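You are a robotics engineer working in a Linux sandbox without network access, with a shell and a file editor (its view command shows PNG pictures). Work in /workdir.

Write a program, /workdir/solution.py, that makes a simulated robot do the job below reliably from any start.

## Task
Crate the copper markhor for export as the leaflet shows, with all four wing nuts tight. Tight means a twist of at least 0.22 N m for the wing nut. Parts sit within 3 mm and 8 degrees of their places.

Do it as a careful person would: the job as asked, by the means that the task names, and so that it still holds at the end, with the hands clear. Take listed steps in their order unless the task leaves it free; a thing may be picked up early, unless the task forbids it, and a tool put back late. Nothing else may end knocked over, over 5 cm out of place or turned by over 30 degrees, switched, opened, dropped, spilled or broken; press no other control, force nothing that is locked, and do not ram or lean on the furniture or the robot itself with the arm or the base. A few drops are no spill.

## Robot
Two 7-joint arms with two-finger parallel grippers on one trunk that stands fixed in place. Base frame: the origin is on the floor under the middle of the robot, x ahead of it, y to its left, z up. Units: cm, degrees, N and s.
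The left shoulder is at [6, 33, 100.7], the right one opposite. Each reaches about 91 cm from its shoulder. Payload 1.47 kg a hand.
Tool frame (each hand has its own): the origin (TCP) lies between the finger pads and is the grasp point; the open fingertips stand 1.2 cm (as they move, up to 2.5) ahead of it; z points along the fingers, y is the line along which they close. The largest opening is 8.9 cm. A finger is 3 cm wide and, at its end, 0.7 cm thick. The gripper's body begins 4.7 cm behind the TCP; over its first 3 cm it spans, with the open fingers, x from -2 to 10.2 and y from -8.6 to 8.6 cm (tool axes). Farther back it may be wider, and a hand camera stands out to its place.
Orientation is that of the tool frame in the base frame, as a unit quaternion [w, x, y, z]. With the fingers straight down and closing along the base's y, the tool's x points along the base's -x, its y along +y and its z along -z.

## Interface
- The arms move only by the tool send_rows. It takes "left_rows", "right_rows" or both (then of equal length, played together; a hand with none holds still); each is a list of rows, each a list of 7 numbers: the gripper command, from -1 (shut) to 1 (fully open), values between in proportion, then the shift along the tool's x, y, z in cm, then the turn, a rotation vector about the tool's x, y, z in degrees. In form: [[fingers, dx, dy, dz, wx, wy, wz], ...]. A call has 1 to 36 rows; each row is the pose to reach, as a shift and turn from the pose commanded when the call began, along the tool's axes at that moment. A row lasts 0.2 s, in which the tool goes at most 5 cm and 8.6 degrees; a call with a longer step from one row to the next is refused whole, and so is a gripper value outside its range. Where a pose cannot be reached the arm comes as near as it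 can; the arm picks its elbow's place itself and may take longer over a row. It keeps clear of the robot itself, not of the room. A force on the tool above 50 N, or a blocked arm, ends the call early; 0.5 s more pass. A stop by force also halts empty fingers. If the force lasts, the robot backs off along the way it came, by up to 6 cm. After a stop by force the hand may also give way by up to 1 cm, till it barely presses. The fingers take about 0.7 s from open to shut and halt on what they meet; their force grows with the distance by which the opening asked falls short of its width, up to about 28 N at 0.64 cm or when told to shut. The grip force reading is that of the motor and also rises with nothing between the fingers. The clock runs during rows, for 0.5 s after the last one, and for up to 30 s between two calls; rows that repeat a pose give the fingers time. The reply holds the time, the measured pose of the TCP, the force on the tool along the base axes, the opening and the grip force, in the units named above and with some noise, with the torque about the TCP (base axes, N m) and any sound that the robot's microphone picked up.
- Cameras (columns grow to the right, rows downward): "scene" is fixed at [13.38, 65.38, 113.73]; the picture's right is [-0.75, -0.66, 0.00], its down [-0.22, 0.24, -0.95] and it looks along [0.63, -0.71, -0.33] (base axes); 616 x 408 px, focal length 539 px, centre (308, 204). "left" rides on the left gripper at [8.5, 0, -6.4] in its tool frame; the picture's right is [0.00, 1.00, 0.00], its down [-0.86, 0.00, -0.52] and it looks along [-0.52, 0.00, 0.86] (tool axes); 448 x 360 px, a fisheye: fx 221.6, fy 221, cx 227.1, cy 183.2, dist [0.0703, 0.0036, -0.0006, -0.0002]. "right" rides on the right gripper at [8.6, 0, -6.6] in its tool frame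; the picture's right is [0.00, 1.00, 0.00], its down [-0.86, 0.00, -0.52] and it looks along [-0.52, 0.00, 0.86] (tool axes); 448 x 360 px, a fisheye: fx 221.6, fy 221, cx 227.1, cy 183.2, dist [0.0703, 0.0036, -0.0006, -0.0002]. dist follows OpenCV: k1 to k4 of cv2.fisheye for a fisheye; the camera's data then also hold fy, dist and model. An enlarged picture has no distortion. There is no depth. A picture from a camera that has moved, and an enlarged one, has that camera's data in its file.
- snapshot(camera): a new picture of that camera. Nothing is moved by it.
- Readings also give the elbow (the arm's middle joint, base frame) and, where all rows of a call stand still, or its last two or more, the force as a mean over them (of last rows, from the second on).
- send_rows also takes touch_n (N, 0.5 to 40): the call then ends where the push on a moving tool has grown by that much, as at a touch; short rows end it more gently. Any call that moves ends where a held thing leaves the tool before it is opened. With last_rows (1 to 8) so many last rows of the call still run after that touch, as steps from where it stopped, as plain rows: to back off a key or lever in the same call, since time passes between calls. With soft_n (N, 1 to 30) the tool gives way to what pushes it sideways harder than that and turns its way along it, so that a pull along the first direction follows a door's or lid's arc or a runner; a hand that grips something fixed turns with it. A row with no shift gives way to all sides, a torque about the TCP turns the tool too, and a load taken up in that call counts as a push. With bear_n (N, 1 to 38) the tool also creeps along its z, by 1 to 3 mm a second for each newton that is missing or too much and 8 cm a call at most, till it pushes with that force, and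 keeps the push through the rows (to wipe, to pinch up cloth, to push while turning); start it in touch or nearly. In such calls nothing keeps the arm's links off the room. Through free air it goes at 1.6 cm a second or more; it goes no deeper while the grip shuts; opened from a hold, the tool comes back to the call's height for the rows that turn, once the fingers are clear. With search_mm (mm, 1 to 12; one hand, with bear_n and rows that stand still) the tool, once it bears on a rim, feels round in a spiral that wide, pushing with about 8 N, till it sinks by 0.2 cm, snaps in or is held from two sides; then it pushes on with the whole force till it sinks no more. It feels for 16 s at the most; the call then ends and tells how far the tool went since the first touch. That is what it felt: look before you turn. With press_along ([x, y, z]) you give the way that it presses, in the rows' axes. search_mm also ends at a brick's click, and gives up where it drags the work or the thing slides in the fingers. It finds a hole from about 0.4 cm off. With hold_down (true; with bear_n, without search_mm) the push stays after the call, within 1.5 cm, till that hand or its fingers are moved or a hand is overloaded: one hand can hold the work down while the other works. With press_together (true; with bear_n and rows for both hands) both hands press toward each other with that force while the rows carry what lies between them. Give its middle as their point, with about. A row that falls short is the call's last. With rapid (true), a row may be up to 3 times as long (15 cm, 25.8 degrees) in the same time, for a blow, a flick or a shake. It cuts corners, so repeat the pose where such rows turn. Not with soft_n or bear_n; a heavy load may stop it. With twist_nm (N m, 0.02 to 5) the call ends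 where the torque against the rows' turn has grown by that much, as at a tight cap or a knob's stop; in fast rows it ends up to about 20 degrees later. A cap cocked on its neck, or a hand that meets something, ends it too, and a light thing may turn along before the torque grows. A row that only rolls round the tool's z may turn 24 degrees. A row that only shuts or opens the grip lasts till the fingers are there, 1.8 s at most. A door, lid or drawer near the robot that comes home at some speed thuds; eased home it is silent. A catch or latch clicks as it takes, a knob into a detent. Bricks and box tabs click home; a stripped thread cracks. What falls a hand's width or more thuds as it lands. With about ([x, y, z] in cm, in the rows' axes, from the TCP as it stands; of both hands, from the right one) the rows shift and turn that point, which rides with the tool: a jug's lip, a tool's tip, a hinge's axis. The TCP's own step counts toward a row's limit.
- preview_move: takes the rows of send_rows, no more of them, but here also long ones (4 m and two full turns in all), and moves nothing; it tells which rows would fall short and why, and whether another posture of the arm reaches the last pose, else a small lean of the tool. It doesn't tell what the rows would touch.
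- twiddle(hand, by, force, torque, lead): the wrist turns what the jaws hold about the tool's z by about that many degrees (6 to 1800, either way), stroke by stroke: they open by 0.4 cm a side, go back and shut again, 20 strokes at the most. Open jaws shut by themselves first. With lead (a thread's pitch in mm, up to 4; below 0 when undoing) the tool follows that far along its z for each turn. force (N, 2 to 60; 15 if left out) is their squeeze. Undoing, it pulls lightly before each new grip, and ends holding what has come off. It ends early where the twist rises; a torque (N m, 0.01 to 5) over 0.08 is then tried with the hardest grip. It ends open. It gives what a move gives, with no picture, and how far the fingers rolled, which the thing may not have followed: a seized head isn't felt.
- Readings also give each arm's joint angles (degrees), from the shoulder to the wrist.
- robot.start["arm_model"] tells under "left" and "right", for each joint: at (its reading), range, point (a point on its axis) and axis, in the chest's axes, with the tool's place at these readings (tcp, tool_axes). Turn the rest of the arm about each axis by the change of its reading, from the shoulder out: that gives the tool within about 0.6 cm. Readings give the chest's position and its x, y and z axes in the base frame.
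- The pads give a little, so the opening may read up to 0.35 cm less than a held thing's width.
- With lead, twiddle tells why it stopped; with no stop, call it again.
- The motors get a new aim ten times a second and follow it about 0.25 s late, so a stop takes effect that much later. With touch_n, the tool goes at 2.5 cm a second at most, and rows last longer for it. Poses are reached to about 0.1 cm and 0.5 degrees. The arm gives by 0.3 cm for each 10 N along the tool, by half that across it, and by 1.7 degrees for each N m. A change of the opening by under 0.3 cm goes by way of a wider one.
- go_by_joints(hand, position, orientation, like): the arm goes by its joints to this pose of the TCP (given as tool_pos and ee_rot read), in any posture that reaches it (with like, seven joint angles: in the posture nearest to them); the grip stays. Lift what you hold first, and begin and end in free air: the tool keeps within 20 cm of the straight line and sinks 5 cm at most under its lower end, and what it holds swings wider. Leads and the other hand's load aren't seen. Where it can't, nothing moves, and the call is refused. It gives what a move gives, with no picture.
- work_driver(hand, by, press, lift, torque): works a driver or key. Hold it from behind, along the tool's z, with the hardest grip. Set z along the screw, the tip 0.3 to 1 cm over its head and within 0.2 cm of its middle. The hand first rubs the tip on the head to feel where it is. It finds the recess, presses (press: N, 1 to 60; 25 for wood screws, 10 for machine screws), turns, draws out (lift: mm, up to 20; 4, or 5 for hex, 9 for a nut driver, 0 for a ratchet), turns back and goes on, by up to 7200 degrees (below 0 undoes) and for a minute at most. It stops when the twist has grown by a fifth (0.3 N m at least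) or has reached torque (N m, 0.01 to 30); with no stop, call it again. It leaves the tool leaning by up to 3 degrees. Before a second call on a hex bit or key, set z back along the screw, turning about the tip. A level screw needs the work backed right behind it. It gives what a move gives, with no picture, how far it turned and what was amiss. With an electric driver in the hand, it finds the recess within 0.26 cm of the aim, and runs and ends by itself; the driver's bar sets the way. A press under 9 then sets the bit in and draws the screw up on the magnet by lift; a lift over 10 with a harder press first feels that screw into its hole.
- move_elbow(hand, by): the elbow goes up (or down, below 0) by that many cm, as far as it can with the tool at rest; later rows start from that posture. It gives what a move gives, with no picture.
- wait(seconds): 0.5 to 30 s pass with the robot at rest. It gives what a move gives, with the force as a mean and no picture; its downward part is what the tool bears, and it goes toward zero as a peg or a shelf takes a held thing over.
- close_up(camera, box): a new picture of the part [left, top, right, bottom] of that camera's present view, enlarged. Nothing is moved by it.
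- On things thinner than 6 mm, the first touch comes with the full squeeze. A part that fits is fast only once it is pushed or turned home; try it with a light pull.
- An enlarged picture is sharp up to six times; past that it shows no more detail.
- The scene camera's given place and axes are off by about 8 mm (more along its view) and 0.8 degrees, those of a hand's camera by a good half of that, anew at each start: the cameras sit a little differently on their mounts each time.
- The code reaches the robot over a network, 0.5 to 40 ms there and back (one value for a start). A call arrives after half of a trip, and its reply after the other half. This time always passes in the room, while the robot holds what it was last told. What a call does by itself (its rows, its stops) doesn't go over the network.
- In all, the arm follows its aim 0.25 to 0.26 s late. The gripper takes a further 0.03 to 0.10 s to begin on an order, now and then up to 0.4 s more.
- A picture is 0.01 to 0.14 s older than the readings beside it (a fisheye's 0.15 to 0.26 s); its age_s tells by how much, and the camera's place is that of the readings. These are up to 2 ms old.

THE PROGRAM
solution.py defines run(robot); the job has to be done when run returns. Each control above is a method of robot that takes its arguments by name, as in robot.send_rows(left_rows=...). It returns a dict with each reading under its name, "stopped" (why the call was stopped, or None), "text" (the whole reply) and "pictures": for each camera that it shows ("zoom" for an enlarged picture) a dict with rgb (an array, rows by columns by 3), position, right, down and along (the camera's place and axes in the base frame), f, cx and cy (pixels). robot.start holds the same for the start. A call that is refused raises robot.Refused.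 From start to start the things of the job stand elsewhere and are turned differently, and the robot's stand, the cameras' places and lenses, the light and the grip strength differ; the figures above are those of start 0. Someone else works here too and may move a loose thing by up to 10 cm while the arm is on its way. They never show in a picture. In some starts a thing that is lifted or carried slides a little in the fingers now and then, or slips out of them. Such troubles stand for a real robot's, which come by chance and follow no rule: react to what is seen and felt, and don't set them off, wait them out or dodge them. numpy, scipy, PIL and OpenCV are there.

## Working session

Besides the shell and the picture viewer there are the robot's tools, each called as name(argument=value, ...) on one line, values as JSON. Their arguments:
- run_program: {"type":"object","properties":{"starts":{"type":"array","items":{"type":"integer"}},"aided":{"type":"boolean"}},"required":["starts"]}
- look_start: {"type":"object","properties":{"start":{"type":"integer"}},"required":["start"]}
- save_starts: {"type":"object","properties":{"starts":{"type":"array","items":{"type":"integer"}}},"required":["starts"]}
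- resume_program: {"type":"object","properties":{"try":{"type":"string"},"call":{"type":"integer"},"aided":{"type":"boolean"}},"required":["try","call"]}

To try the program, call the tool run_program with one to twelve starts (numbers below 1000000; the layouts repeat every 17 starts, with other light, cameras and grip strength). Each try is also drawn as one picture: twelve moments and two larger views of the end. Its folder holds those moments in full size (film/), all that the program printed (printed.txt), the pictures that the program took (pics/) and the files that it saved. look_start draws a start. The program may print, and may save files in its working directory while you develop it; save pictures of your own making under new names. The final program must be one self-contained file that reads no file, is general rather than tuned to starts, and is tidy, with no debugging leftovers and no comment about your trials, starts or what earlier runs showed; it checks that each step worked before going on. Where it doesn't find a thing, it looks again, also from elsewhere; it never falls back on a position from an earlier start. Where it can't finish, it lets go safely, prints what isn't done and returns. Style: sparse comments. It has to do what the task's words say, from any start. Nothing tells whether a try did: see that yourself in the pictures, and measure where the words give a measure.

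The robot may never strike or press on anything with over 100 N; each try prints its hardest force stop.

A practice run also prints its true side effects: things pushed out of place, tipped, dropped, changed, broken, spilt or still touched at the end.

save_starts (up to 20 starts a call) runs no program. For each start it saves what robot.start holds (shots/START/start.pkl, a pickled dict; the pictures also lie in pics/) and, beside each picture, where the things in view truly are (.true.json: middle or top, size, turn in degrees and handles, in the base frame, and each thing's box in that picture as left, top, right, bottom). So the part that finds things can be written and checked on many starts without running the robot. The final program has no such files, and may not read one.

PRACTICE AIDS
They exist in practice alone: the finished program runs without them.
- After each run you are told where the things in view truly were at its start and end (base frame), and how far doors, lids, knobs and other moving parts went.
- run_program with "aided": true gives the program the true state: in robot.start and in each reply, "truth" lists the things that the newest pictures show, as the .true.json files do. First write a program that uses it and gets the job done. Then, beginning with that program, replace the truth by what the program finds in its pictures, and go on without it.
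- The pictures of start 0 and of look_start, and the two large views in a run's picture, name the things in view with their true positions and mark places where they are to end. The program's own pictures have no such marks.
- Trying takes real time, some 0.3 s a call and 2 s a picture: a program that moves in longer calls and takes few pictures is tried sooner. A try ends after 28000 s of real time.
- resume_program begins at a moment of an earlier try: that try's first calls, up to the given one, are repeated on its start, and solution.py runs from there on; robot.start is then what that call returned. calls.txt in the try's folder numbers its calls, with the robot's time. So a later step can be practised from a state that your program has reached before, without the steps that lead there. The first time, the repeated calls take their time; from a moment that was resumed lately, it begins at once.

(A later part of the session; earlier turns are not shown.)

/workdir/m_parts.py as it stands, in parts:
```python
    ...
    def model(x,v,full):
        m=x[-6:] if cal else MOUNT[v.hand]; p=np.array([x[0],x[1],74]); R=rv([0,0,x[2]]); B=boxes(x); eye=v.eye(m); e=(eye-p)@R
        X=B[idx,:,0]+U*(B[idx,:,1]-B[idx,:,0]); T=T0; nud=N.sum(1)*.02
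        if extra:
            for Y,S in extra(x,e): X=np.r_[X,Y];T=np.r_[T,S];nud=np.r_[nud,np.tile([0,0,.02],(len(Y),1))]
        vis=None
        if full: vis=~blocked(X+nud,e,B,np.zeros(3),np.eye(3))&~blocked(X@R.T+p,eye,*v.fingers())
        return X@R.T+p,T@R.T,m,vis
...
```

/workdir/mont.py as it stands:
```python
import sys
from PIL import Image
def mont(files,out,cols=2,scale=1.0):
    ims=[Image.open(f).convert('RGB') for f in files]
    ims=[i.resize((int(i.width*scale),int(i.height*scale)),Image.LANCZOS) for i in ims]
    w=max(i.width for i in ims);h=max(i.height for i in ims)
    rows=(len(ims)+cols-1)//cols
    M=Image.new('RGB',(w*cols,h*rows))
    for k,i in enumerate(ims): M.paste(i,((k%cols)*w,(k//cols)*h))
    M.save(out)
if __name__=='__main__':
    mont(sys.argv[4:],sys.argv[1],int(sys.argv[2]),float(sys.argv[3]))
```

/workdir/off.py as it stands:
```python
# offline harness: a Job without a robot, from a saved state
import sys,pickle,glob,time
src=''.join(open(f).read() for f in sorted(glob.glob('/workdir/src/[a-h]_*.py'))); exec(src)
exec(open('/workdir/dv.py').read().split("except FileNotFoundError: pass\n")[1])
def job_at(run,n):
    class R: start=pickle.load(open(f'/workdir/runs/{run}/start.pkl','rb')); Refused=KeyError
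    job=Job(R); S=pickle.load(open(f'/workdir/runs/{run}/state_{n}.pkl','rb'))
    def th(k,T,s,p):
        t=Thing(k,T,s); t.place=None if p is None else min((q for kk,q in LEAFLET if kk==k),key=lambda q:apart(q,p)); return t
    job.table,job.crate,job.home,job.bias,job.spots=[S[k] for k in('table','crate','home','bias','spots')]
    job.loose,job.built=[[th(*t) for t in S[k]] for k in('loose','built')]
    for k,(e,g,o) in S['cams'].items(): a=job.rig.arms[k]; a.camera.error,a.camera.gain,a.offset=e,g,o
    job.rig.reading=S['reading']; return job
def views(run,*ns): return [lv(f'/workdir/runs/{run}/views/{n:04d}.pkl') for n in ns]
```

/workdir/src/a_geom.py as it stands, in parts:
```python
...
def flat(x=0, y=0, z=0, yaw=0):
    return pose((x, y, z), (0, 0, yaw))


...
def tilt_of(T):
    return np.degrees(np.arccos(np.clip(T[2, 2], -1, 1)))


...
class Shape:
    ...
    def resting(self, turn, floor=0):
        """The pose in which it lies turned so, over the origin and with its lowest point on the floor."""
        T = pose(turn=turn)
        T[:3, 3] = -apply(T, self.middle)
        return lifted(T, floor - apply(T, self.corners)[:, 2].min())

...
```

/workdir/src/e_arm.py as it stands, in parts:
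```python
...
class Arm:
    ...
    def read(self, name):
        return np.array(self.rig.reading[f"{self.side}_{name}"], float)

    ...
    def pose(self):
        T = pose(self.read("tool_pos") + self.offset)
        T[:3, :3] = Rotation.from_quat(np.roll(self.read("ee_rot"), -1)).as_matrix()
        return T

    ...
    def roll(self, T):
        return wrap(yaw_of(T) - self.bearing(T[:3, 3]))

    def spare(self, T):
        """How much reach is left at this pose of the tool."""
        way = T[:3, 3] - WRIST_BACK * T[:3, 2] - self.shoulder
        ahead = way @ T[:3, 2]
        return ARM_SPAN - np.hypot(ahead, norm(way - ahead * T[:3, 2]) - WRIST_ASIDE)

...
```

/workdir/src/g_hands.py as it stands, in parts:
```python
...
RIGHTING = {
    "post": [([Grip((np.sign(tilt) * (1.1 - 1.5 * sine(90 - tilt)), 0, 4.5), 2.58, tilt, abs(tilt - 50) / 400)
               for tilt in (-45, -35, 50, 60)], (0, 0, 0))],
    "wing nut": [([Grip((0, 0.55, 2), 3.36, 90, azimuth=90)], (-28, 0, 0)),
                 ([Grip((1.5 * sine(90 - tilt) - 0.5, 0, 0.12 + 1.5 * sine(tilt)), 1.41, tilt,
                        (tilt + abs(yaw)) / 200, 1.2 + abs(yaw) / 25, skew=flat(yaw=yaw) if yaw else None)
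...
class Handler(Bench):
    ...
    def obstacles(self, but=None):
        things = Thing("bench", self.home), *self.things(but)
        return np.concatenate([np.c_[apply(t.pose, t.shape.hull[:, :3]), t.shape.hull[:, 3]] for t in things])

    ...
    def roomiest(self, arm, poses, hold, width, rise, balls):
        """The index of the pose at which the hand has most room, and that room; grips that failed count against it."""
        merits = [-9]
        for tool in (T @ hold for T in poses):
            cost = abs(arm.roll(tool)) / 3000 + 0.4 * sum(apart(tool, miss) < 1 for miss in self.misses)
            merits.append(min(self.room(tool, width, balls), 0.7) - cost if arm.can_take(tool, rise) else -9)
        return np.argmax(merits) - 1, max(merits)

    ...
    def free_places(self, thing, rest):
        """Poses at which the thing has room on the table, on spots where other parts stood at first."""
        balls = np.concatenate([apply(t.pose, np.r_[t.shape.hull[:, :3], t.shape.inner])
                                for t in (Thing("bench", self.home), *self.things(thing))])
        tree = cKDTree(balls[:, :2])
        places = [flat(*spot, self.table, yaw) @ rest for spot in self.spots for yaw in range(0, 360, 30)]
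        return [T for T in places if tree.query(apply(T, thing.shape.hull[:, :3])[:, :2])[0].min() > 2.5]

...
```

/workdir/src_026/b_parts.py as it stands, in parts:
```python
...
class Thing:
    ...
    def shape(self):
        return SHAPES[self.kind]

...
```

run_program(starts=[11,12])

```text
start 11: the program ran to its end; ended at 3438 s after 2026 calls; force stops 0; side effects: none; picture: runs/032_start11/film.png
truly, at the start (base frame, cm): foam bed middle [58.2, 2.5, 75.6], turned -71.0 degrees; copper markhor miniature middle [59.8, -14.1, 76.0], turned 5.0 degrees; grooved post middle [57.0, 18.5, 77.7], turned -109.0 degrees; grooved post middle [71.1, 13.3, 77.7], turned -99.0 degrees; grooved post middle [68.0, 19.0, 77.7], turned -63.0 degrees; grooved post middle [58.3, 11.2, 77.7], turned -102.0 degrees; long slat middle [73.5, 25.0, 75.8], turned -90.0 degrees; long slat middle [77.1, 28.9, 75.8], turned -89.0 degrees; long slat middle [87.3, 25.5, 75.8], turned -86.0 degrees; long slat middle [84.0, 25.0, 75.8], turned -90.0 degrees; short slat middle [56.0, 31.5, 75.8], turned -90.0 degrees; short slat middle [59.5, 31.5, 75.8], turned -90.0 degrees; short slat middle [63.0, 31.5, 75.8], turned -90.0 degrees; short slat middle [66.5, 31.5, 75.8], turned -90.0 degrees; crate lid middle [74.4, -40.0, 75.2], turned -88.0 degrees; wing nut middle [57.6, -25.8, 74.9], turned -69.0 degrees
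truly, at the end (base frame, cm): foam bed middle [56.4, -4.3, 77.8], turned -93.0 degrees; copper markhor miniature middle [56.3, -4.9, 79.6], turned -3.0 degrees; grooved post middle [49.5, -13.4, 79.9], turned 87.0 degrees; grooved post middle [62.3, -14.0, 79.9], turned -92.0 degrees; grooved post middle [50.5, 5.3, 79.9], turned -95.0 degrees; grooved post middle [63.2, 4.7, 79.9], turned -1.0 degrees; long slat middle [50.0, -4.1, 78.0], turned -93.0 degrees; long slat middle [62.8, -4.6, 78.0], turned 87.0 degrees; long slat middle [62.8, -4.7, 81.7], turned 87.0 degrees; long slat middle [50.0, -4.1, 81.7], turned -93.0 degrees; short slat middle [56.0, -13.7, 78.0], turned 177.0 degrees; short slat middle [56.9, 5.0, 78.0], turned -3.0 degrees; short slat middle [55.9, -13.8, 81.7], turned 177.0 degrees; short slat middle [56.9, 5.0, 81.7], turned -2.0 degrees; crate lid middle [56.5, -4.3, 84.8], turned 87.0 degrees; wing nut middle [49.5, -13.4, 85.9], turned 138.0 degrees
Setback: forced drop of the post.
Setback: forced drop of the long slat.
Setback: forced drop of the long slat.
Setback: forced drop of the short slat.
Setback: forced drop of the short slat.
Setback: forced drop of the long slat.
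Setback: the long slat was not gripped.
Setback: forced drop of the wing nut.
Setback: forced drop of the wing nut.
Setback: there is no way to grip the wing nut.
Setback: there is no way to grip the wing nut.
Setback: there is no way to grip the wing nut.
Setback: there is no way to grip the wing nut.
Setback: the wing nut was not gripped.
Setback: there is no way to grip the wing nut.
Setback: there is no way to grip the wing nut.
FAILED there is no way to grip the wing nut

start 12: the program ran to its end; ended at 2639 s after 1822 calls; force stops 0; side effects: none; picture: runs/032_start12/film.png
truly, at the start (base frame, cm): foam bed middle [58.4, 5.4, 75.6], turned -85.0 degrees; copper markhor miniature middle [56.2, -7.9, 76.0], turned 0.0 degrees; grooved post middle [52.4, 15.0, 77.7], turned -85.0 degrees; grooved post middle [71.9, 12.8, 77.7], turned -82.0 degrees; grooved post middle [65.8, 19.2, 77.7], turned -106.0 degrees; grooved post middle [65.6, 12.4, 77.7], turned -97.0 degrees; long slat middle [70.4, 24.5, 75.8], turned -95.0 degrees; long slat middle [77.0, 25.0, 75.8], turned -90.0 degrees; long slat middle [80.5, 25.0, 75.8], turned -90.0 degrees; long slat middle [83.9, 28.6, 75.8], turned -91.0 degrees; short slat middle [56.0, 31.5, 75.8], turned -90.0 degrees; short slat middle [59.5, 31.5, 75.8], turned -90.0 degrees; short slat middle [63.0, 31.5, 75.8], turned -90.0 degrees; short slat middle [66.5, 31.5, 75.8], turned -90.0 degrees; crate lid middle [77.8, -30.5, 75.2], turned -70.0 degrees; wing nut middle [57.0, -25.5, 74.9], turned -115.0 degrees
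truly, at the end (base frame, cm): foam bed middle [75.4, -4.9, 77.8], turned -90.0 degrees; copper markhor miniature middle [75.3, -5.3, 79.6], turned 0.0 degrees; grooved post middle [81.9, -14.3, 79.9], turned 0.0 degrees; grooved post middle [69.0, 4.4, 79.9], turned -90.0 degrees; grooved post middle [69.1, -14.4, 79.9], turned -180.0 degrees; grooved post middle [81.8, 4.5, 79.9], turned -88.0 degrees; long slat middle [69.0, -5.0, 78.0], turned 90.0 degrees; long slat middle [69.0, -5.0, 81.7], turned 90.0 degrees; long slat middle [81.8, -4.9, 78.0], turned 90.0 degrees; long slat middle [81.8, -5.0, 81.7], turned 90.0 degrees; short slat middle [75.5, -14.3, 78.0], turned -180.0 degrees; short slat middle [75.4, 4.4, 78.0], turned -180.0 degrees; short slat middle [75.5, -14.3, 81.7], turned -180.0 degrees; short slat middle [75.4, 4.4, 81.7], turned 0.0 degrees; crate lid middle [75.4, -4.9, 84.8], turned -90.0 degrees; wing nut middle [81.8, 4.5, 85.3], turned -3.0 degrees
Setback: forced drop of the post.
Setback: forced drop of the long slat.
Setback: forced drop of the long slat.
Setback: forced drop of the long slat.
Setback: forced drop of the short slat.
Setback: forced drop of the short slat.
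Setback: forced drop of the wing nut.
Setback: forced drop of the wing nut.
```

```bash
cd /workdir; grep -n -E "FORCED|TROUBLE|pulled|examine|== |gripped|FAILED|  ~" runs/032_start11/notes.txt | cut -c1-170 | tail -150
```

```text
80:160 == 2 built; real 153 s, clock 206
83:169 gripped post 2.61 <0.01 0.08 0.10|0.3 0.3 -0.2> [0.60 -0.40 -0.30]
84:171   ~  ['heard: thud']
85:172 FORCED DROP post <63.49 4.29 86.88|-0.2 0.1 0.3>
86:172 TROUBLE forced drop of the post
93:197 examine post 0.92 [57.34 16.15 76.59] 65.92
95:206 examine post 0.65 [50.55 2.03 77.17] 92.58
97:215 examine post 0.67 [58.15 2.37 79.09] 88.19
99:224 examine post 0.66 [49.91 -15.58 79.79] 0.80
114:243 gripped post 2.64 <-0.15 0.02 -0.11|-0.1 0.0 -0.1> [0.50 -0.30 0.10]
131:264 == 3 built; real 310 s, clock 388
134:272 gripped post 2.59 <-0.06 0.02 0.06|-0.2 -0.2 -0.1> [-0.10 0.50 0.80]
149:293 == 4 built; real 337 s, clock 420
152:301 gripped post 2.61 <0.10 0.02 0.04|0.4 -0.1 0.5> [0.60 0.20 0.10]
167:318 == 5 built; real 360 s, clock 447
169:337 examine post 0.94 [58.70 23.02 75.65] 83.57
172:346 gripped post 2.60 <-0.03 -0.08 -0.04|0.1 0.2 0.1> [-0.80 -0.60 -0.30]
175:362 gripped post 2.54 <-0.10 -0.09 0.01|-0.0 -0.2 0.1> [0.20 -0.50 -1.00]
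190:382 == 6 built; real 451 s, clock 552
193:390 gripped long slat 0.58 <0.07 -0.03 0.00|0.2 0.0 0.0> [0.20 0.40 0.90]
194:392   ~  ['heard: thud']
195:393 FORCED DROP long slat <59.22 6.28 86.89|0.1 -0.4 -89.7>
196:393 TROUBLE forced drop of the long slat
202:418 examine long slat 0.94 [65.25 14.86 77.06] 9.29
217:438 gripped long slat 0.61 <-0.04 0.07 -0.02|-0.1 0.0 -0.0> [-0.90 0.00 0.40]
238:462 == 7 built; real 576 s, clock 687
241:471 gripped long slat 0.60 <0.10 -0.03 0.08|0.0 -0.2 -0.2> [1.80 0.30 0.10]
242:474 FORCED DROP long slat <69.24 9.74 76.06|0.1 0.0 91.1>
243:474 TROUBLE forced drop of the long slat
249:500 examine long slat 0.97 [73.48 20.14 75.71] 1.39
252:508 gripped long slat 0.62 <0.11 -0.00 -0.06|-0.1 0.0 0.1> [0.10 0.00 1.50]
273:532 == 8 built; real 690 s, clock 815
276:542 gripped short slat 0.60 <0.00 -0.42 -0.22|0.9 -0.1 0.5> [8.20 -0.50 0.20]
277:546 FORCED DROP short slat <58.27 8.91 81.75|-0.1 0.5 -120.7>
278:546 TROUBLE forced drop of the short slat
284:572 examine short slat 0.98 [57.37 16.32 75.78] 0.26
287:581 gripped short slat 0.59 <-0.12 -0.12 -0.08|0.4 0.2 -0.2> [0.50 1.00 -0.20]
308:604 == 9 built; real 784 s, clock 930
311:613 gripped short slat 0.56 <-0.04 0.05 -0.02|0.0 0.0 -0.0> [0.00 -0.50 -0.50]
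312:617 FORCED DROP short slat <59.61 28.36 77.09|0.0 -0.0 -89.7>
313:617 TROUBLE forced drop of the short slat
319:643 examine short slat 0.92 [59.51 31.70 75.84] 0.13
322:651 gripped short slat 0.60 <0.05 -0.05 -0.01|0.2 0.3 -0.2> [2.60 -1.90 1.30]
343:674 == 10 built; real 881 s, clock 1046
346:683 gripped long slat 0.65 <0.15 0.39 0.09|-0.9 -0.1 -0.0> [-6.10 1.10 1.90]
379:724 == 11 built; real 942 s, clock 1101
382:734 gripped long slat 0.60 <-0.06 -0.02 -0.01|0.1 0.0 0.1> [0.20 0.00 0.20]
383:737 FORCED DROP long slat <75.96 10.44 75.94|-12.6 -12.8 91.8>
384:737 TROUBLE forced drop of the long slat
390:763 examine long slat 0.86 [82.19 18.27 75.05] 91.22
393:775 gripped long slat 3.84 <-0.05 0.00 -1.26|0.3 -0.3 -0.1> [-0.20 -0.10 -0.50]
394:776 TROUBLE the long slat was not gripped
400:802 examine long slat 0.88 [82.20 18.28 75.05] 91.05
403:811 gripped long slat 2.70 <-0.02 -0.02 -0.39|-0.1 -0.0 0.2> [0.50 0.10 0.10]
405:825 gripped long slat 0.60 <-0.00 -0.05 -0.00|-0.1 -0.3 0.0> [-0.30 0.50 -0.20]
426:850 == 12 built; real 1151 s, clock 1334
429:862 gripped short slat 0.57 <0.09 -0.02 -0.08|0.0 -0.0 0.1> [0.30 0.90 1.30]
450:885 == 13 built; real 1188 s, clock 1379
453:894 gripped short slat 0.59 <-0.01 -0.04 -0.04|0.2 0.4 -0.1> [0.40 0.30 -0.20]
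474:918 == 14 built; real 1222 s, clock 1417
485:935 gripped lid 2.79 <0.02 0.04 0.02|-0.0 0.2 0.0> [0.40 0.10 0.70]
501:959 == 15 built; real 1260 s, clock 1464
512:976 gripped wing nut 1.40 <0.09 0.03 0.02|0.0 -0.0 0.1> [-0.20 0.60 0.30]
513:979 FORCED DROP wing nut <56.81 -22.28 77.97|0.1 -0.2 -62.5>
514:979 TROUBLE forced drop of the wing nut
520:1003 examine wing nut 0.98 [57.31 -25.16 74.90] 1.15
531:1017 gripped wing nut 1.40 <-0.10 -0.08 0.09|-0.1 -0.1 0.1> [0.60 -0.10 -0.10]
540:1031   ~ row 3 (right hand): it sank and bears again, or is held from two sides []
553:1042 == 16 built; real 1370 s, clock 1580
564:1058 gripped wing nut 1.41 <0.06 -0.03 0.01|-0.2 -0.2 0.4> [0.60 -0.20 -0.60]
565:1061 FORCED DROP wing nut <70.61 -13.41 79.71|-0.1 -0.4 57.9>
566:1061 TROUBLE forced drop of the wing nut
572:1085 examine wing nut 0.88 [73.58 -19.45 74.63] 108.90
583:1100 gripped wing nut 1.40 <0.03 -0.10 -0.09|-0.2 0.1 -0.5> [-0.50 -0.10 0.40]
602:1122 == 17 built; real 1465 s, clock 1687
613:1138 gripped wing nut 1.39 <-0.01 -0.03 0.02|0.0 -0.2 -0.2> [-0.10 -1.00 0.00]
622:1153   ~ row 3 (right hand): it sank and bears again, or is held from two sides []
635:1164 == 18 built; real 1518 s, clock 1742
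636:1170 pulled [-2.50 -4.33 0.00] <74.42 -15.01 76.95|128.7 -74.3 53.3> [-0.57 -0.30 0.18] [-0.10 0.40 0.60]
638:1191 examine wing nut 0.89 [73.59 -19.42 74.63] 110.03
639:1196 pulled [-2.50 -4.33 0.00] <75.28 -14.38 77.04|139.3 -80.4 37.3> [-1.41 -1.95 0.61] [-0.20 0.90 -1.10]
641:1217 examine wing nut 0.89 [73.61 -19.44 74.61] 107.66
642:1222 pulled [-2.50 -4.33 0.00] <75.53 -16.49 76.87|-154.5 -3.0 -13.5> [-0.31 -0.20 0.05] [-1.00 2.30 1.20]
644:1243 examine wing nut 0.88 [73.60 -19.42 74.60] 109.85
645:1248 pulled [-2.50 -4.33 0.00] <76.27 -15.17 76.87|-154.5 -3.0 -13.5> [-1.16 -1.56 0.26] [-0.60 0.60 -0.40]
647:1269 examine wing nut 0.86 [73.58 -19.45 74.61] 108.53
648:1274 pulled [-2.50 -4.33 0.00] <75.27 -14.41 77.01|139.3 -80.4 37.3> [-1.17 -1.70 0.51] [0.60 -0.30 1.10]
650:1295 examine wing nut 0.89 [73.58 -19.44 74.58] 111.03
651:1295 TROUBLE there is no way to grip the wing nut
656:1304 pulled [-2.50 -4.33 0.00] <75.78 -13.46 76.85|152.4 37.7 22.3> [-1.10 -1.70 0.44] [0.20 0.10 -0.30]
658:1325 examine wing nut 0.90 [73.61 -19.43 74.55] 109.87
659:1330 pulled [-0.87 -4.92 0.00] <74.03 -15.93 76.83|-154.5 -3.0 -13.5> [-0.09 -0.66 0.00] [0.20 -0.90 2.60]
661:1351 examine wing nut 0.86 [73.59 -19.44 74.63] 108.78
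662:1356 pulled [-2.50 -4.33 0.00] <76.26 -15.18 76.89|-154.5 -3.0 -13.5> [-1.14 -1.59 0.19] [-0.80 1.00 1.40]
664:1377 examine wing nut 0.87 [73.56 -19.44 74.65] 108.51
665:1382 pulled [-2.50 -4.33 0.00] <75.77 -13.45 76.92|152.4 37.7 22.3> [-1.30 -1.71 0.42] [0.10 -1.40 -1.20]
667:1403 examine wing nut 0.88 [73.62 -19.45 74.53] 109.44
668:1408 pulled [-0.87 -4.92 0.00] <74.04 -13.88 76.81|154.5 -3.0 13.5> [-0.26 -1.06 -0.05] [-0.70 0.90 -0.70]
670:1429 examine wing nut 0.87 [73.58 -19.44 74.57] 107.75
671:1429 TROUBLE there is no way to grip the wing nut
676:1438 pulled [-0.87 -4.92 0.00] <73.79 -12.73 76.84|152.4 37.7 22.3> [-0.49 -2.20 0.34] [0.40 -0.20 1.50]
678:1459 examine wing nut 0.86 [73.57 -19.46 74.60] 107.97
679:1464 pulled [-0.87 -4.92 0.00] <73.99 -15.96 76.87|-154.5 -3.0 -13.5> [-0.27 -0.75 0.17] [-0.40 1.30 1.20]
681:1485 examine wing nut 0.87 [73.57 -19.47 74.63] 104.66
682:1490 pulled [-0.87 -4.92 0.00] <74.37 -14.94 76.59|180.0 0.0 0.0> [-0.05 -0.86 0.24] [0.30 1.20 -0.20]
684:1511 examine wing nut 0.86 [73.59 -19.45 74.63] 109.21
685:1516 pulled [-0.87 -4.92 0.00] <74.00 -13.89 76.90|154.5 -3.0 13.5> [-0.28 -1.05 -0.10] [-0.10 1.10 0.40]
687:1537 examine wing nut 0.89 [73.59 -19.44 74.53] 109.45
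688:1542 pulled [-3.83 -3.21 0.00] <76.20 -18.98 76.85|-100.8 -100.8 -41.8> [-4.53 -3.87 0.05] [-0.60 0.50 1.90]
690:1563 examine wing nut 0.92 [71.04 -23.74 74.61] 89.45
691:1563 TROUBLE there is no way to grip the wing nut
696:1572 pulled [-3.83 -3.21 0.00] <73.79 -22.80 76.58|-137.6 -4.6 -12.0> [-4.58 -3.86 0.07] [1.20 0.40 2.40]
698:1593 examine wing nut 0.90 [67.91 -27.00 74.66] 88.51
699:1598 pulled [-3.83 -3.21 0.00] <70.43 -26.25 76.63|-137.6 -4.6 -12.0> [-4.53 -3.86 0.11] [2.20 2.50 4.40]
701:1619 examine wing nut 0.90 [65.63 -30.37 74.57] 89.28
702:1624 pulled [-4.70 -1.71 0.00] <68.80 -30.74 76.50|-137.6 -4.6 -12.0> [-5.69 -1.98 -0.03] [1.20 0.00 2.30]
704:1645 examine wing nut 0.86 [61.81 -31.11 74.63] 89.93
705:1650 pulled [-0.87 -4.92 0.00] <62.45 -27.47 76.53|180.0 0.0 0.0> [-1.04 -5.81 -0.02] [0.90 0.60 1.00]
707:1671 examine wing nut 0.93 [60.73 -35.63 74.62] 88.93
708:1676 pulled [0.87 4.92 0.00] <59.77 -37.64 76.59|137.6 -4.6 12.0> [1.00 5.85 0.05] [-0.70 -2.80 3.60]
710:1697 examine wing nut 0.92 [61.17 -31.08 74.65] 88.65
711:1697 TROUBLE there is no way to grip the wing nut
716:1706 pulled [2.50 -4.33 0.00] <59.16 -29.77 76.60|-137.6 -4.6 -12.0> [1.38 -2.55 0.11] [0.50 0.80 -0.10]
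718:1727 examine wing nut 0.90 [62.60 -33.33 74.76] 88.77
721:1735 gripped wing nut 4.57 <0.04 -0.15 -0.69|-0.2 0.0 0.1> [-0.60 -0.30 1.60]
722:1736 TROUBLE the wing nut was not gripped
728:1760 examine wing nut 0.92 [62.63 -33.33 74.66] 88.65
729:1765 pulled [-2.50 4.33 0.00] <64.01 -34.64 76.62|137.6 -4.6 12.0> [-2.08 3.88 0.10] [-0.50 1.10 5.00]
731:1786 examine wing nut 0.91 [61.12 -30.68 74.68] 89.01
732:1791 pulled [0.87 -4.92 0.00] <60.53 -27.33 76.57|180.0 0.0 0.0> [0.96 -5.88 0.12] [0.00 0.10 0.00]
734:1812 examine wing nut 0.92 [60.77 -35.16 74.68] 88.88
735:1817 pulled [0.87 4.92 0.00] <60.08 -39.10 76.60|180.0 0.0 0.0> [1.03 5.94 -0.04] [0.20 0.30 0.30]
737:1838 examine wing nut 0.89 [60.99 -31.04 74.61] 88.15
738:1843 pulled [2.50 -4.33 0.00] <59.44 -28.36 76.48|180.0 0.0 0.0> [3.05 -5.21 -0.02] [-1.30 0.10 -0.10]
740:1864 examine wing nut 0.90 [63.67 -35.37 74.58] 110.86
741:1869 pulled [-2.50 4.33 0.00] <64.84 -37.03 76.86|154.5 -3.0 13.5> [-2.39 4.54 0.41] [-0.30 0.40 3.50]
743:1890 examine wing nut 0.89 [62.18 -32.63 74.64] 88.27
744:1890 TROUBLE there is no way to grip the wing nut
749:1899 pulled [-3.83 3.21 0.00] <64.40 -35.84 76.82|-154.5 -3.0 -13.5> [-4.39 3.96 0.14] [0.40 0.20 0.50]
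751:1920 examine wing nut 0.94 [59.42 -30.08 74.59] 88.63
752:1925 pulled [3.83 -3.21 0.00] <56.50 -29.53 76.55|-137.6 -4.6 -12.0> [4.48 -3.83 -0.16] [0.10 0.30 -1.00]
754:1946 examine wing nut 0.92 [63.84 -32.95 74.66] 88.63
755:1951 pulled [-4.70 1.71 0.00] <67.03 -34.11 76.56|180.0 0.0 0.0> [-5.69 2.11 -0.07] [0.20 0.30 0.20]
757:1972 examine wing nut 0.91 [59.84 -31.80 74.59] 88.75
758:1977 pulled [5.00 0.00 0.00] <56.05 -32.83 76.74|-154.5 -3.0 -13.5> [6.08 0.10 0.02] [-0.50 0.50 0.50]
760:1998 examine wing nut 0.88 [64.84 -31.16 74.53] 117.79
761:2003 pulled [-4.70 -1.71 0.00] <67.44 -31.74 76.56|-137.6 -4.6 -12.0> [-5.61 -2.14 0.11] [2.00 0.00 2.40]
763:2024 examine wing nut 0.86 [60.59 -32.42 74.66] 89.84
764:2024 TROUBLE there is no way to grip the wing nut
765:2024 FAILED Trouble there is no way to grip the wing nut
```

View /workdir/runs/032_start11/film.png

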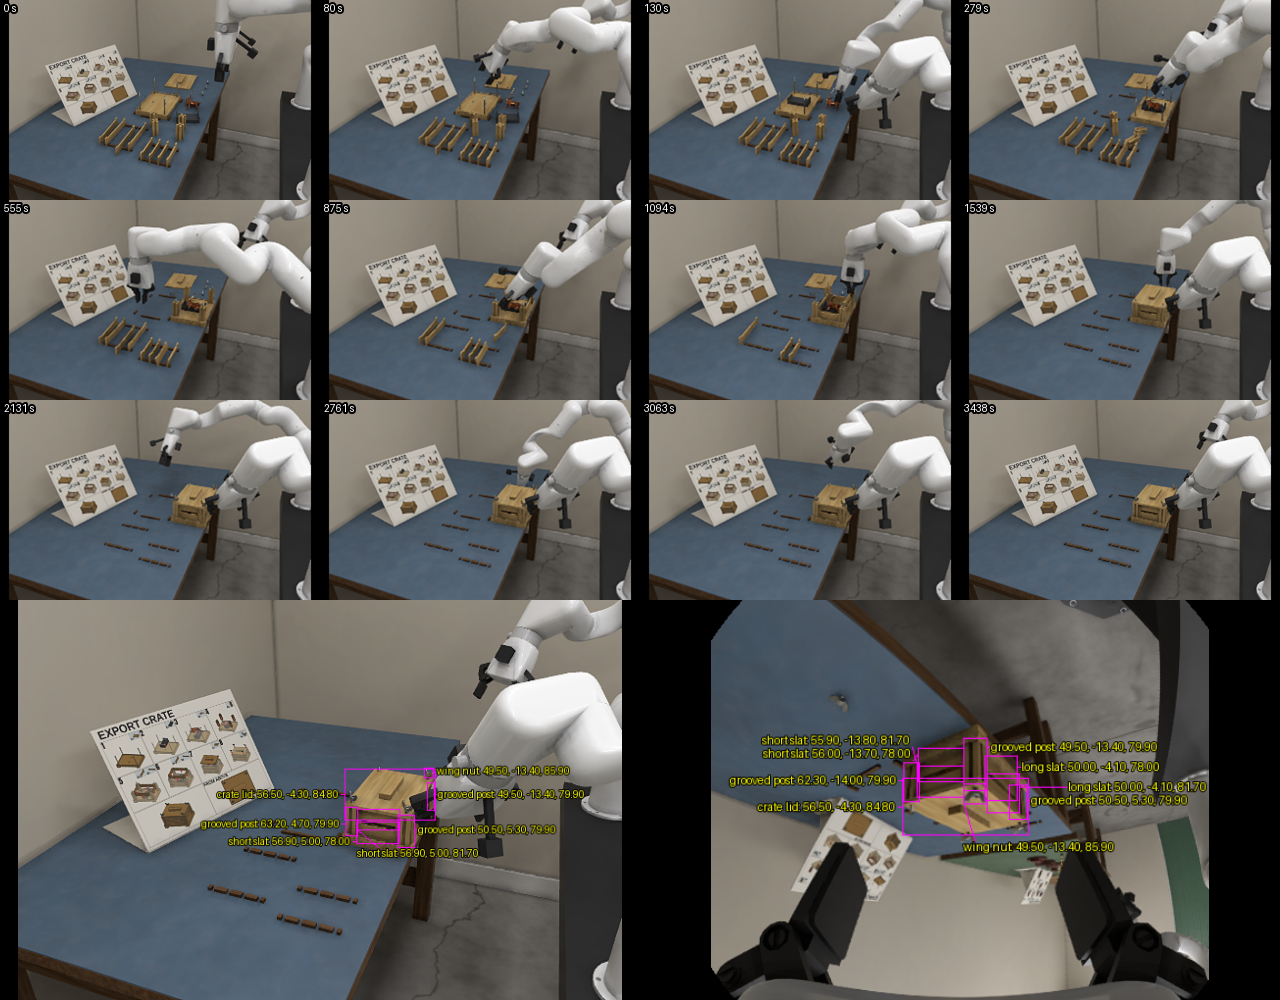

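```bash
cd /workdir && python3 mont.py /tmp/m.png 4 0.8 $(ls runs/032_start11/show/{1085,1671,1727,1732,1864,1998}_wing* ) ; sed -n 718,722p runs/032_start11/notes.txt;  grep -n -E "FORCED|TROUBLE|pulled|examine|FAILED|  ~" runs/032_start12/notes.txt | cut -c1-170
```

```text
1727 examine wing nut 0.90 [62.60 -33.33 74.76] 88.77
1727 choose wing nut right <-0.00 -1.88 2.00|-69.3 -69.3 -69.3> <74.08 -39.91 74.11|-22.0 22.0 -88.0> -0.12
1732 check wing nut 0.92 <0.00 0.33 -0.10|-0.1 -1.6 0.0>
1735 gripped wing nut 4.57 <0.04 -0.15 -0.69|-0.2 0.0 0.1> [-0.60 -0.30 1.60]
1736 TROUBLE the wing nut was not gripped
102:200 FORCED DROP post <59.71 -3.97 82.22|-0.1 -0.1 2.4>
103:200 TROUBLE forced drop of the post
109:225 examine post 0.74 [58.28 3.49 79.79] 19.39
132:257   ~ row 3 (left hand): it sank and bears again, or is held from two sides []
135:259   ~ row 3 (left hand): it sank and bears again, or is held from two sides []
138:261   ~ row 3 (left hand): it sank and bears again, or is held from two sides []
198:360 FORCED DROP long slat <60.17 8.77 86.74|0.2 0.3 -93.0>
199:360 TROUBLE forced drop of the long slat
205:386 examine long slat 0.94 [65.27 15.82 75.73] 0.14
245:445 FORCED DROP long slat <73.64 17.70 76.97|0.0 -0.1 89.7>
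246:445 TROUBLE forced drop of the long slat
252:471 examine long slat 0.91 [77.88 24.18 74.98] 91.84
256:483 FORCED DROP long slat <68.74 4.24 78.73|-2.7 -2.7 90.1>
257:483 TROUBLE forced drop of the long slat
263:509 examine long slat 0.92 [73.63 13.65 75.03] 92.27
293:570 FORCED DROP short slat <57.42 15.66 78.81|0.2 -0.3 -103.3>
294:570 TROUBLE forced drop of the short slat
300:596 examine short slat 0.99 [56.01 23.32 75.68] 0.11
328:641 FORCED DROP short slat <59.34 25.16 77.12|-0.0 -0.0 -90.3>
329:641 TROUBLE forced drop of the short slat
335:667 examine short slat 0.98 [59.20 31.27 76.16] 4.77
568:1000 FORCED DROP wing nut <56.28 -19.55 85.56|-0.0 -0.3 -74.2>
569:1000 TROUBLE forced drop of the wing nut
575:1024 examine wing nut 0.96 [55.97 -21.34 74.93] 0.50
617:1080 FORCED DROP wing nut <71.65 -43.81 75.96|-0.2 0.2 -90.2>
618:1080 TROUBLE forced drop of the wing nut
624:1104 examine wing nut 0.92 [72.74 -47.84 74.89] 0.86
644:1130   ~ row 3 (right hand): it sank and bears again, or is held from two sides []
676:1215   ~ row 4 (right hand): the torque grew by the amount asked []
723:1336   ~ row 9 (left hand): the torque grew by the amount asked []
766:1457   ~ row 9 (left hand): the torque grew by the amount asked []
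778:1477   ~ row 4 (left hand): the torque grew by the amount asked []
812:1575   ~ row 4 (right hand): the torque grew by the amount asked []
```

View /tmp/m.png

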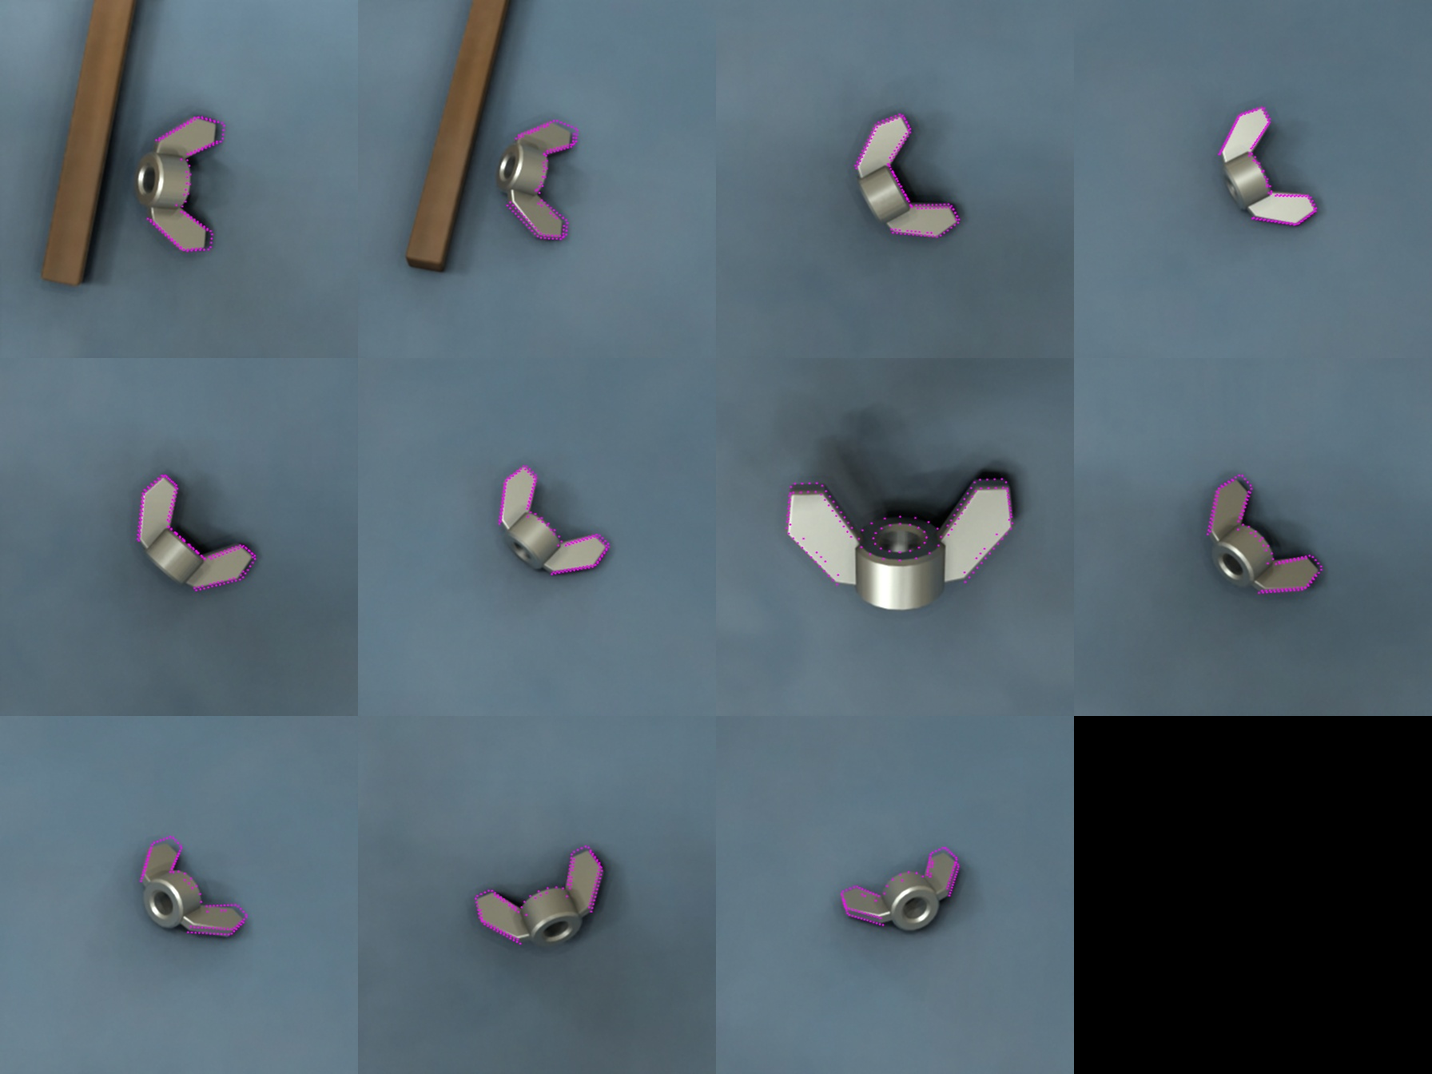

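```bash
cd /workdir && cat > /tmp/t3.py <<'EOF'
exec(open('/workdir/off.py').read())
job=job_at('032_start11',1164)
print(job.table, job.right.model['range'], job.spots)
t=job.loose[0]; print(t.kind,t.pose.round(2), t.shape.bounds, t.shape.middle)
grips,lean=RIGHTING['wing nut'][0]; g=grips[0]; arm=job.right
rest=t.shape.resting(lean); P=job.free_places(t,rest); balls=job.obstacles(t)
print(len(P), job.roomiest(arm,P,g.hold,g.width+0.9,2,balls))
for yaw in range(0,360,30):
    t.pose=flat(61,-32,74.62,yaw)@pose(turn=(90,0,0))@pose(-t.shape.middle)
    S=[t.pose@u for u in t.shape.turns]
    print(yaw,job.roomiest(arm,S,g.aim,g.opening,3,balls),[ (round(arm.roll(s@g.aim)),round(tilt_of(s@g.aim)),round(arm.spare(s@g.aim))) for s in S])
EOF
python3 /tmp/t3.py; grep -E "^(1733|1734|1735) " runs/032_start11/texts.txt | grep -o "right_tool_pos[^|]*| right_ee_rot[^|]*| right_contact_force[^|]*"; grep "calibrate" runs/032_start11/notes.txt
```

```text
73.81491637029765 [[-175.0, 175.0], [-116.0, 118.0], [-175.0, 175.0], [-3.0, 181.0], [-175.0, 175.0], [-95.0, 178.0], [-175.0, 175.0]] [array([58.2 ,  2.51]), array([ 59.84, -13.93]), array([ 74.5 , -39.91]), array([ 57.95, -34.71]), array([ 58.48, -42.34]), array([ 57.73, -25.89]), array([ 73.79, -20.08]), array([68.06, 19.04]), array([58.38, 11.14]), array([71.18, 13.34]), array([57.03, 18.5 ])]
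wing nut [[  1.    -0.     0.09  73.5 ]
 [  0.09  -0.33  -0.94 -18.62]
 [  0.03   0.95  -0.32  74.91]
 [  0.     0.     0.     1.  ]] [[-1.67 -0.62  0.  ]
 [ 1.67  0.62  1.76]] [0.   0.   0.88]
86 (np.int64(9), np.float64(0.6149389742223127))
0 (np.int64(1), np.float64(0.4547908033679564)) [(-90, 0, -6), (-90, 180, 17)]
30 (np.int64(1), np.float64(0.4647388574673763)) [(-60, 0, -6), (-60, 180, 17)]
60 (np.int64(1), np.float64(0.47459912503261603)) [(-30, 0, -7), (-30, 180, 16)]
90 (np.int64(1), np.float64(0.48440905940525264)) [(-1, 0, -7), (-1, 180, 16)]
120 (np.int64(1), np.float64(0.4752880186480198)) [(28, 0, -7), (28, 180, 16)]
150 (np.int64(1), np.float64(0.4654326893221528)) [(58, 0, -6), (58, 180, 17)]
180 (np.int64(1), np.float64(0.4554916186484027)) [(88, 0, -6), (88, 180, 17)]
210 (np.int64(1), np.float64(0.44544666313509695)) [(118, 0, -6), (118, 180, 18)]
240 (np.int64(1), np.float64(0.4353072238890961)) [(148, 0, -5), (148, 180, 18)]
270 (np.int64(-1), -9) [(179, 0, -5), (179, 180, 19)]
300 (np.int64(-1), -9) [(-150, 0, -5), (-150, 180, 18)]
330 (np.int64(1), np.float64(0.44473857443097453)) [(-120, 0, -6), (-120, 180, 18)]
right_tool_pos: [62.62, -34.8, 79.1] | right_ee_rot: [-0.115, 0.93, -0.344, 0.055] | right_contact_force: [0.3, 0.3, -0.1] 
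right_tool_pos: [63.07, -34.25, 77.02] | right_ee_rot: [-0.112, 0.933, -0.338, 0.057] | right_contact_force: [-0.7, -0.2, 0.5] 
right_tool_pos: [63.11, -34.27, 77.01] | right_ee_rot: [-0.11, 0.932, -0.342, 0.055] | right_contact_force: [-0.6, -0.3, 1.6] 
21 calibrate right <75.51 -4.98 73.81|0.0 0.0 0.2> [0.94 0.91 0.90 0.97] <0.09 0.52 1.05|0.0 0.0 -0.0>
54 calibrate left <75.41 -5.03 73.90|0.0 0.0 0.2> [0.92 0.92 0.92 0.96] <-0.23 0.39 0.41|0.3 0.1 -0.7>
```

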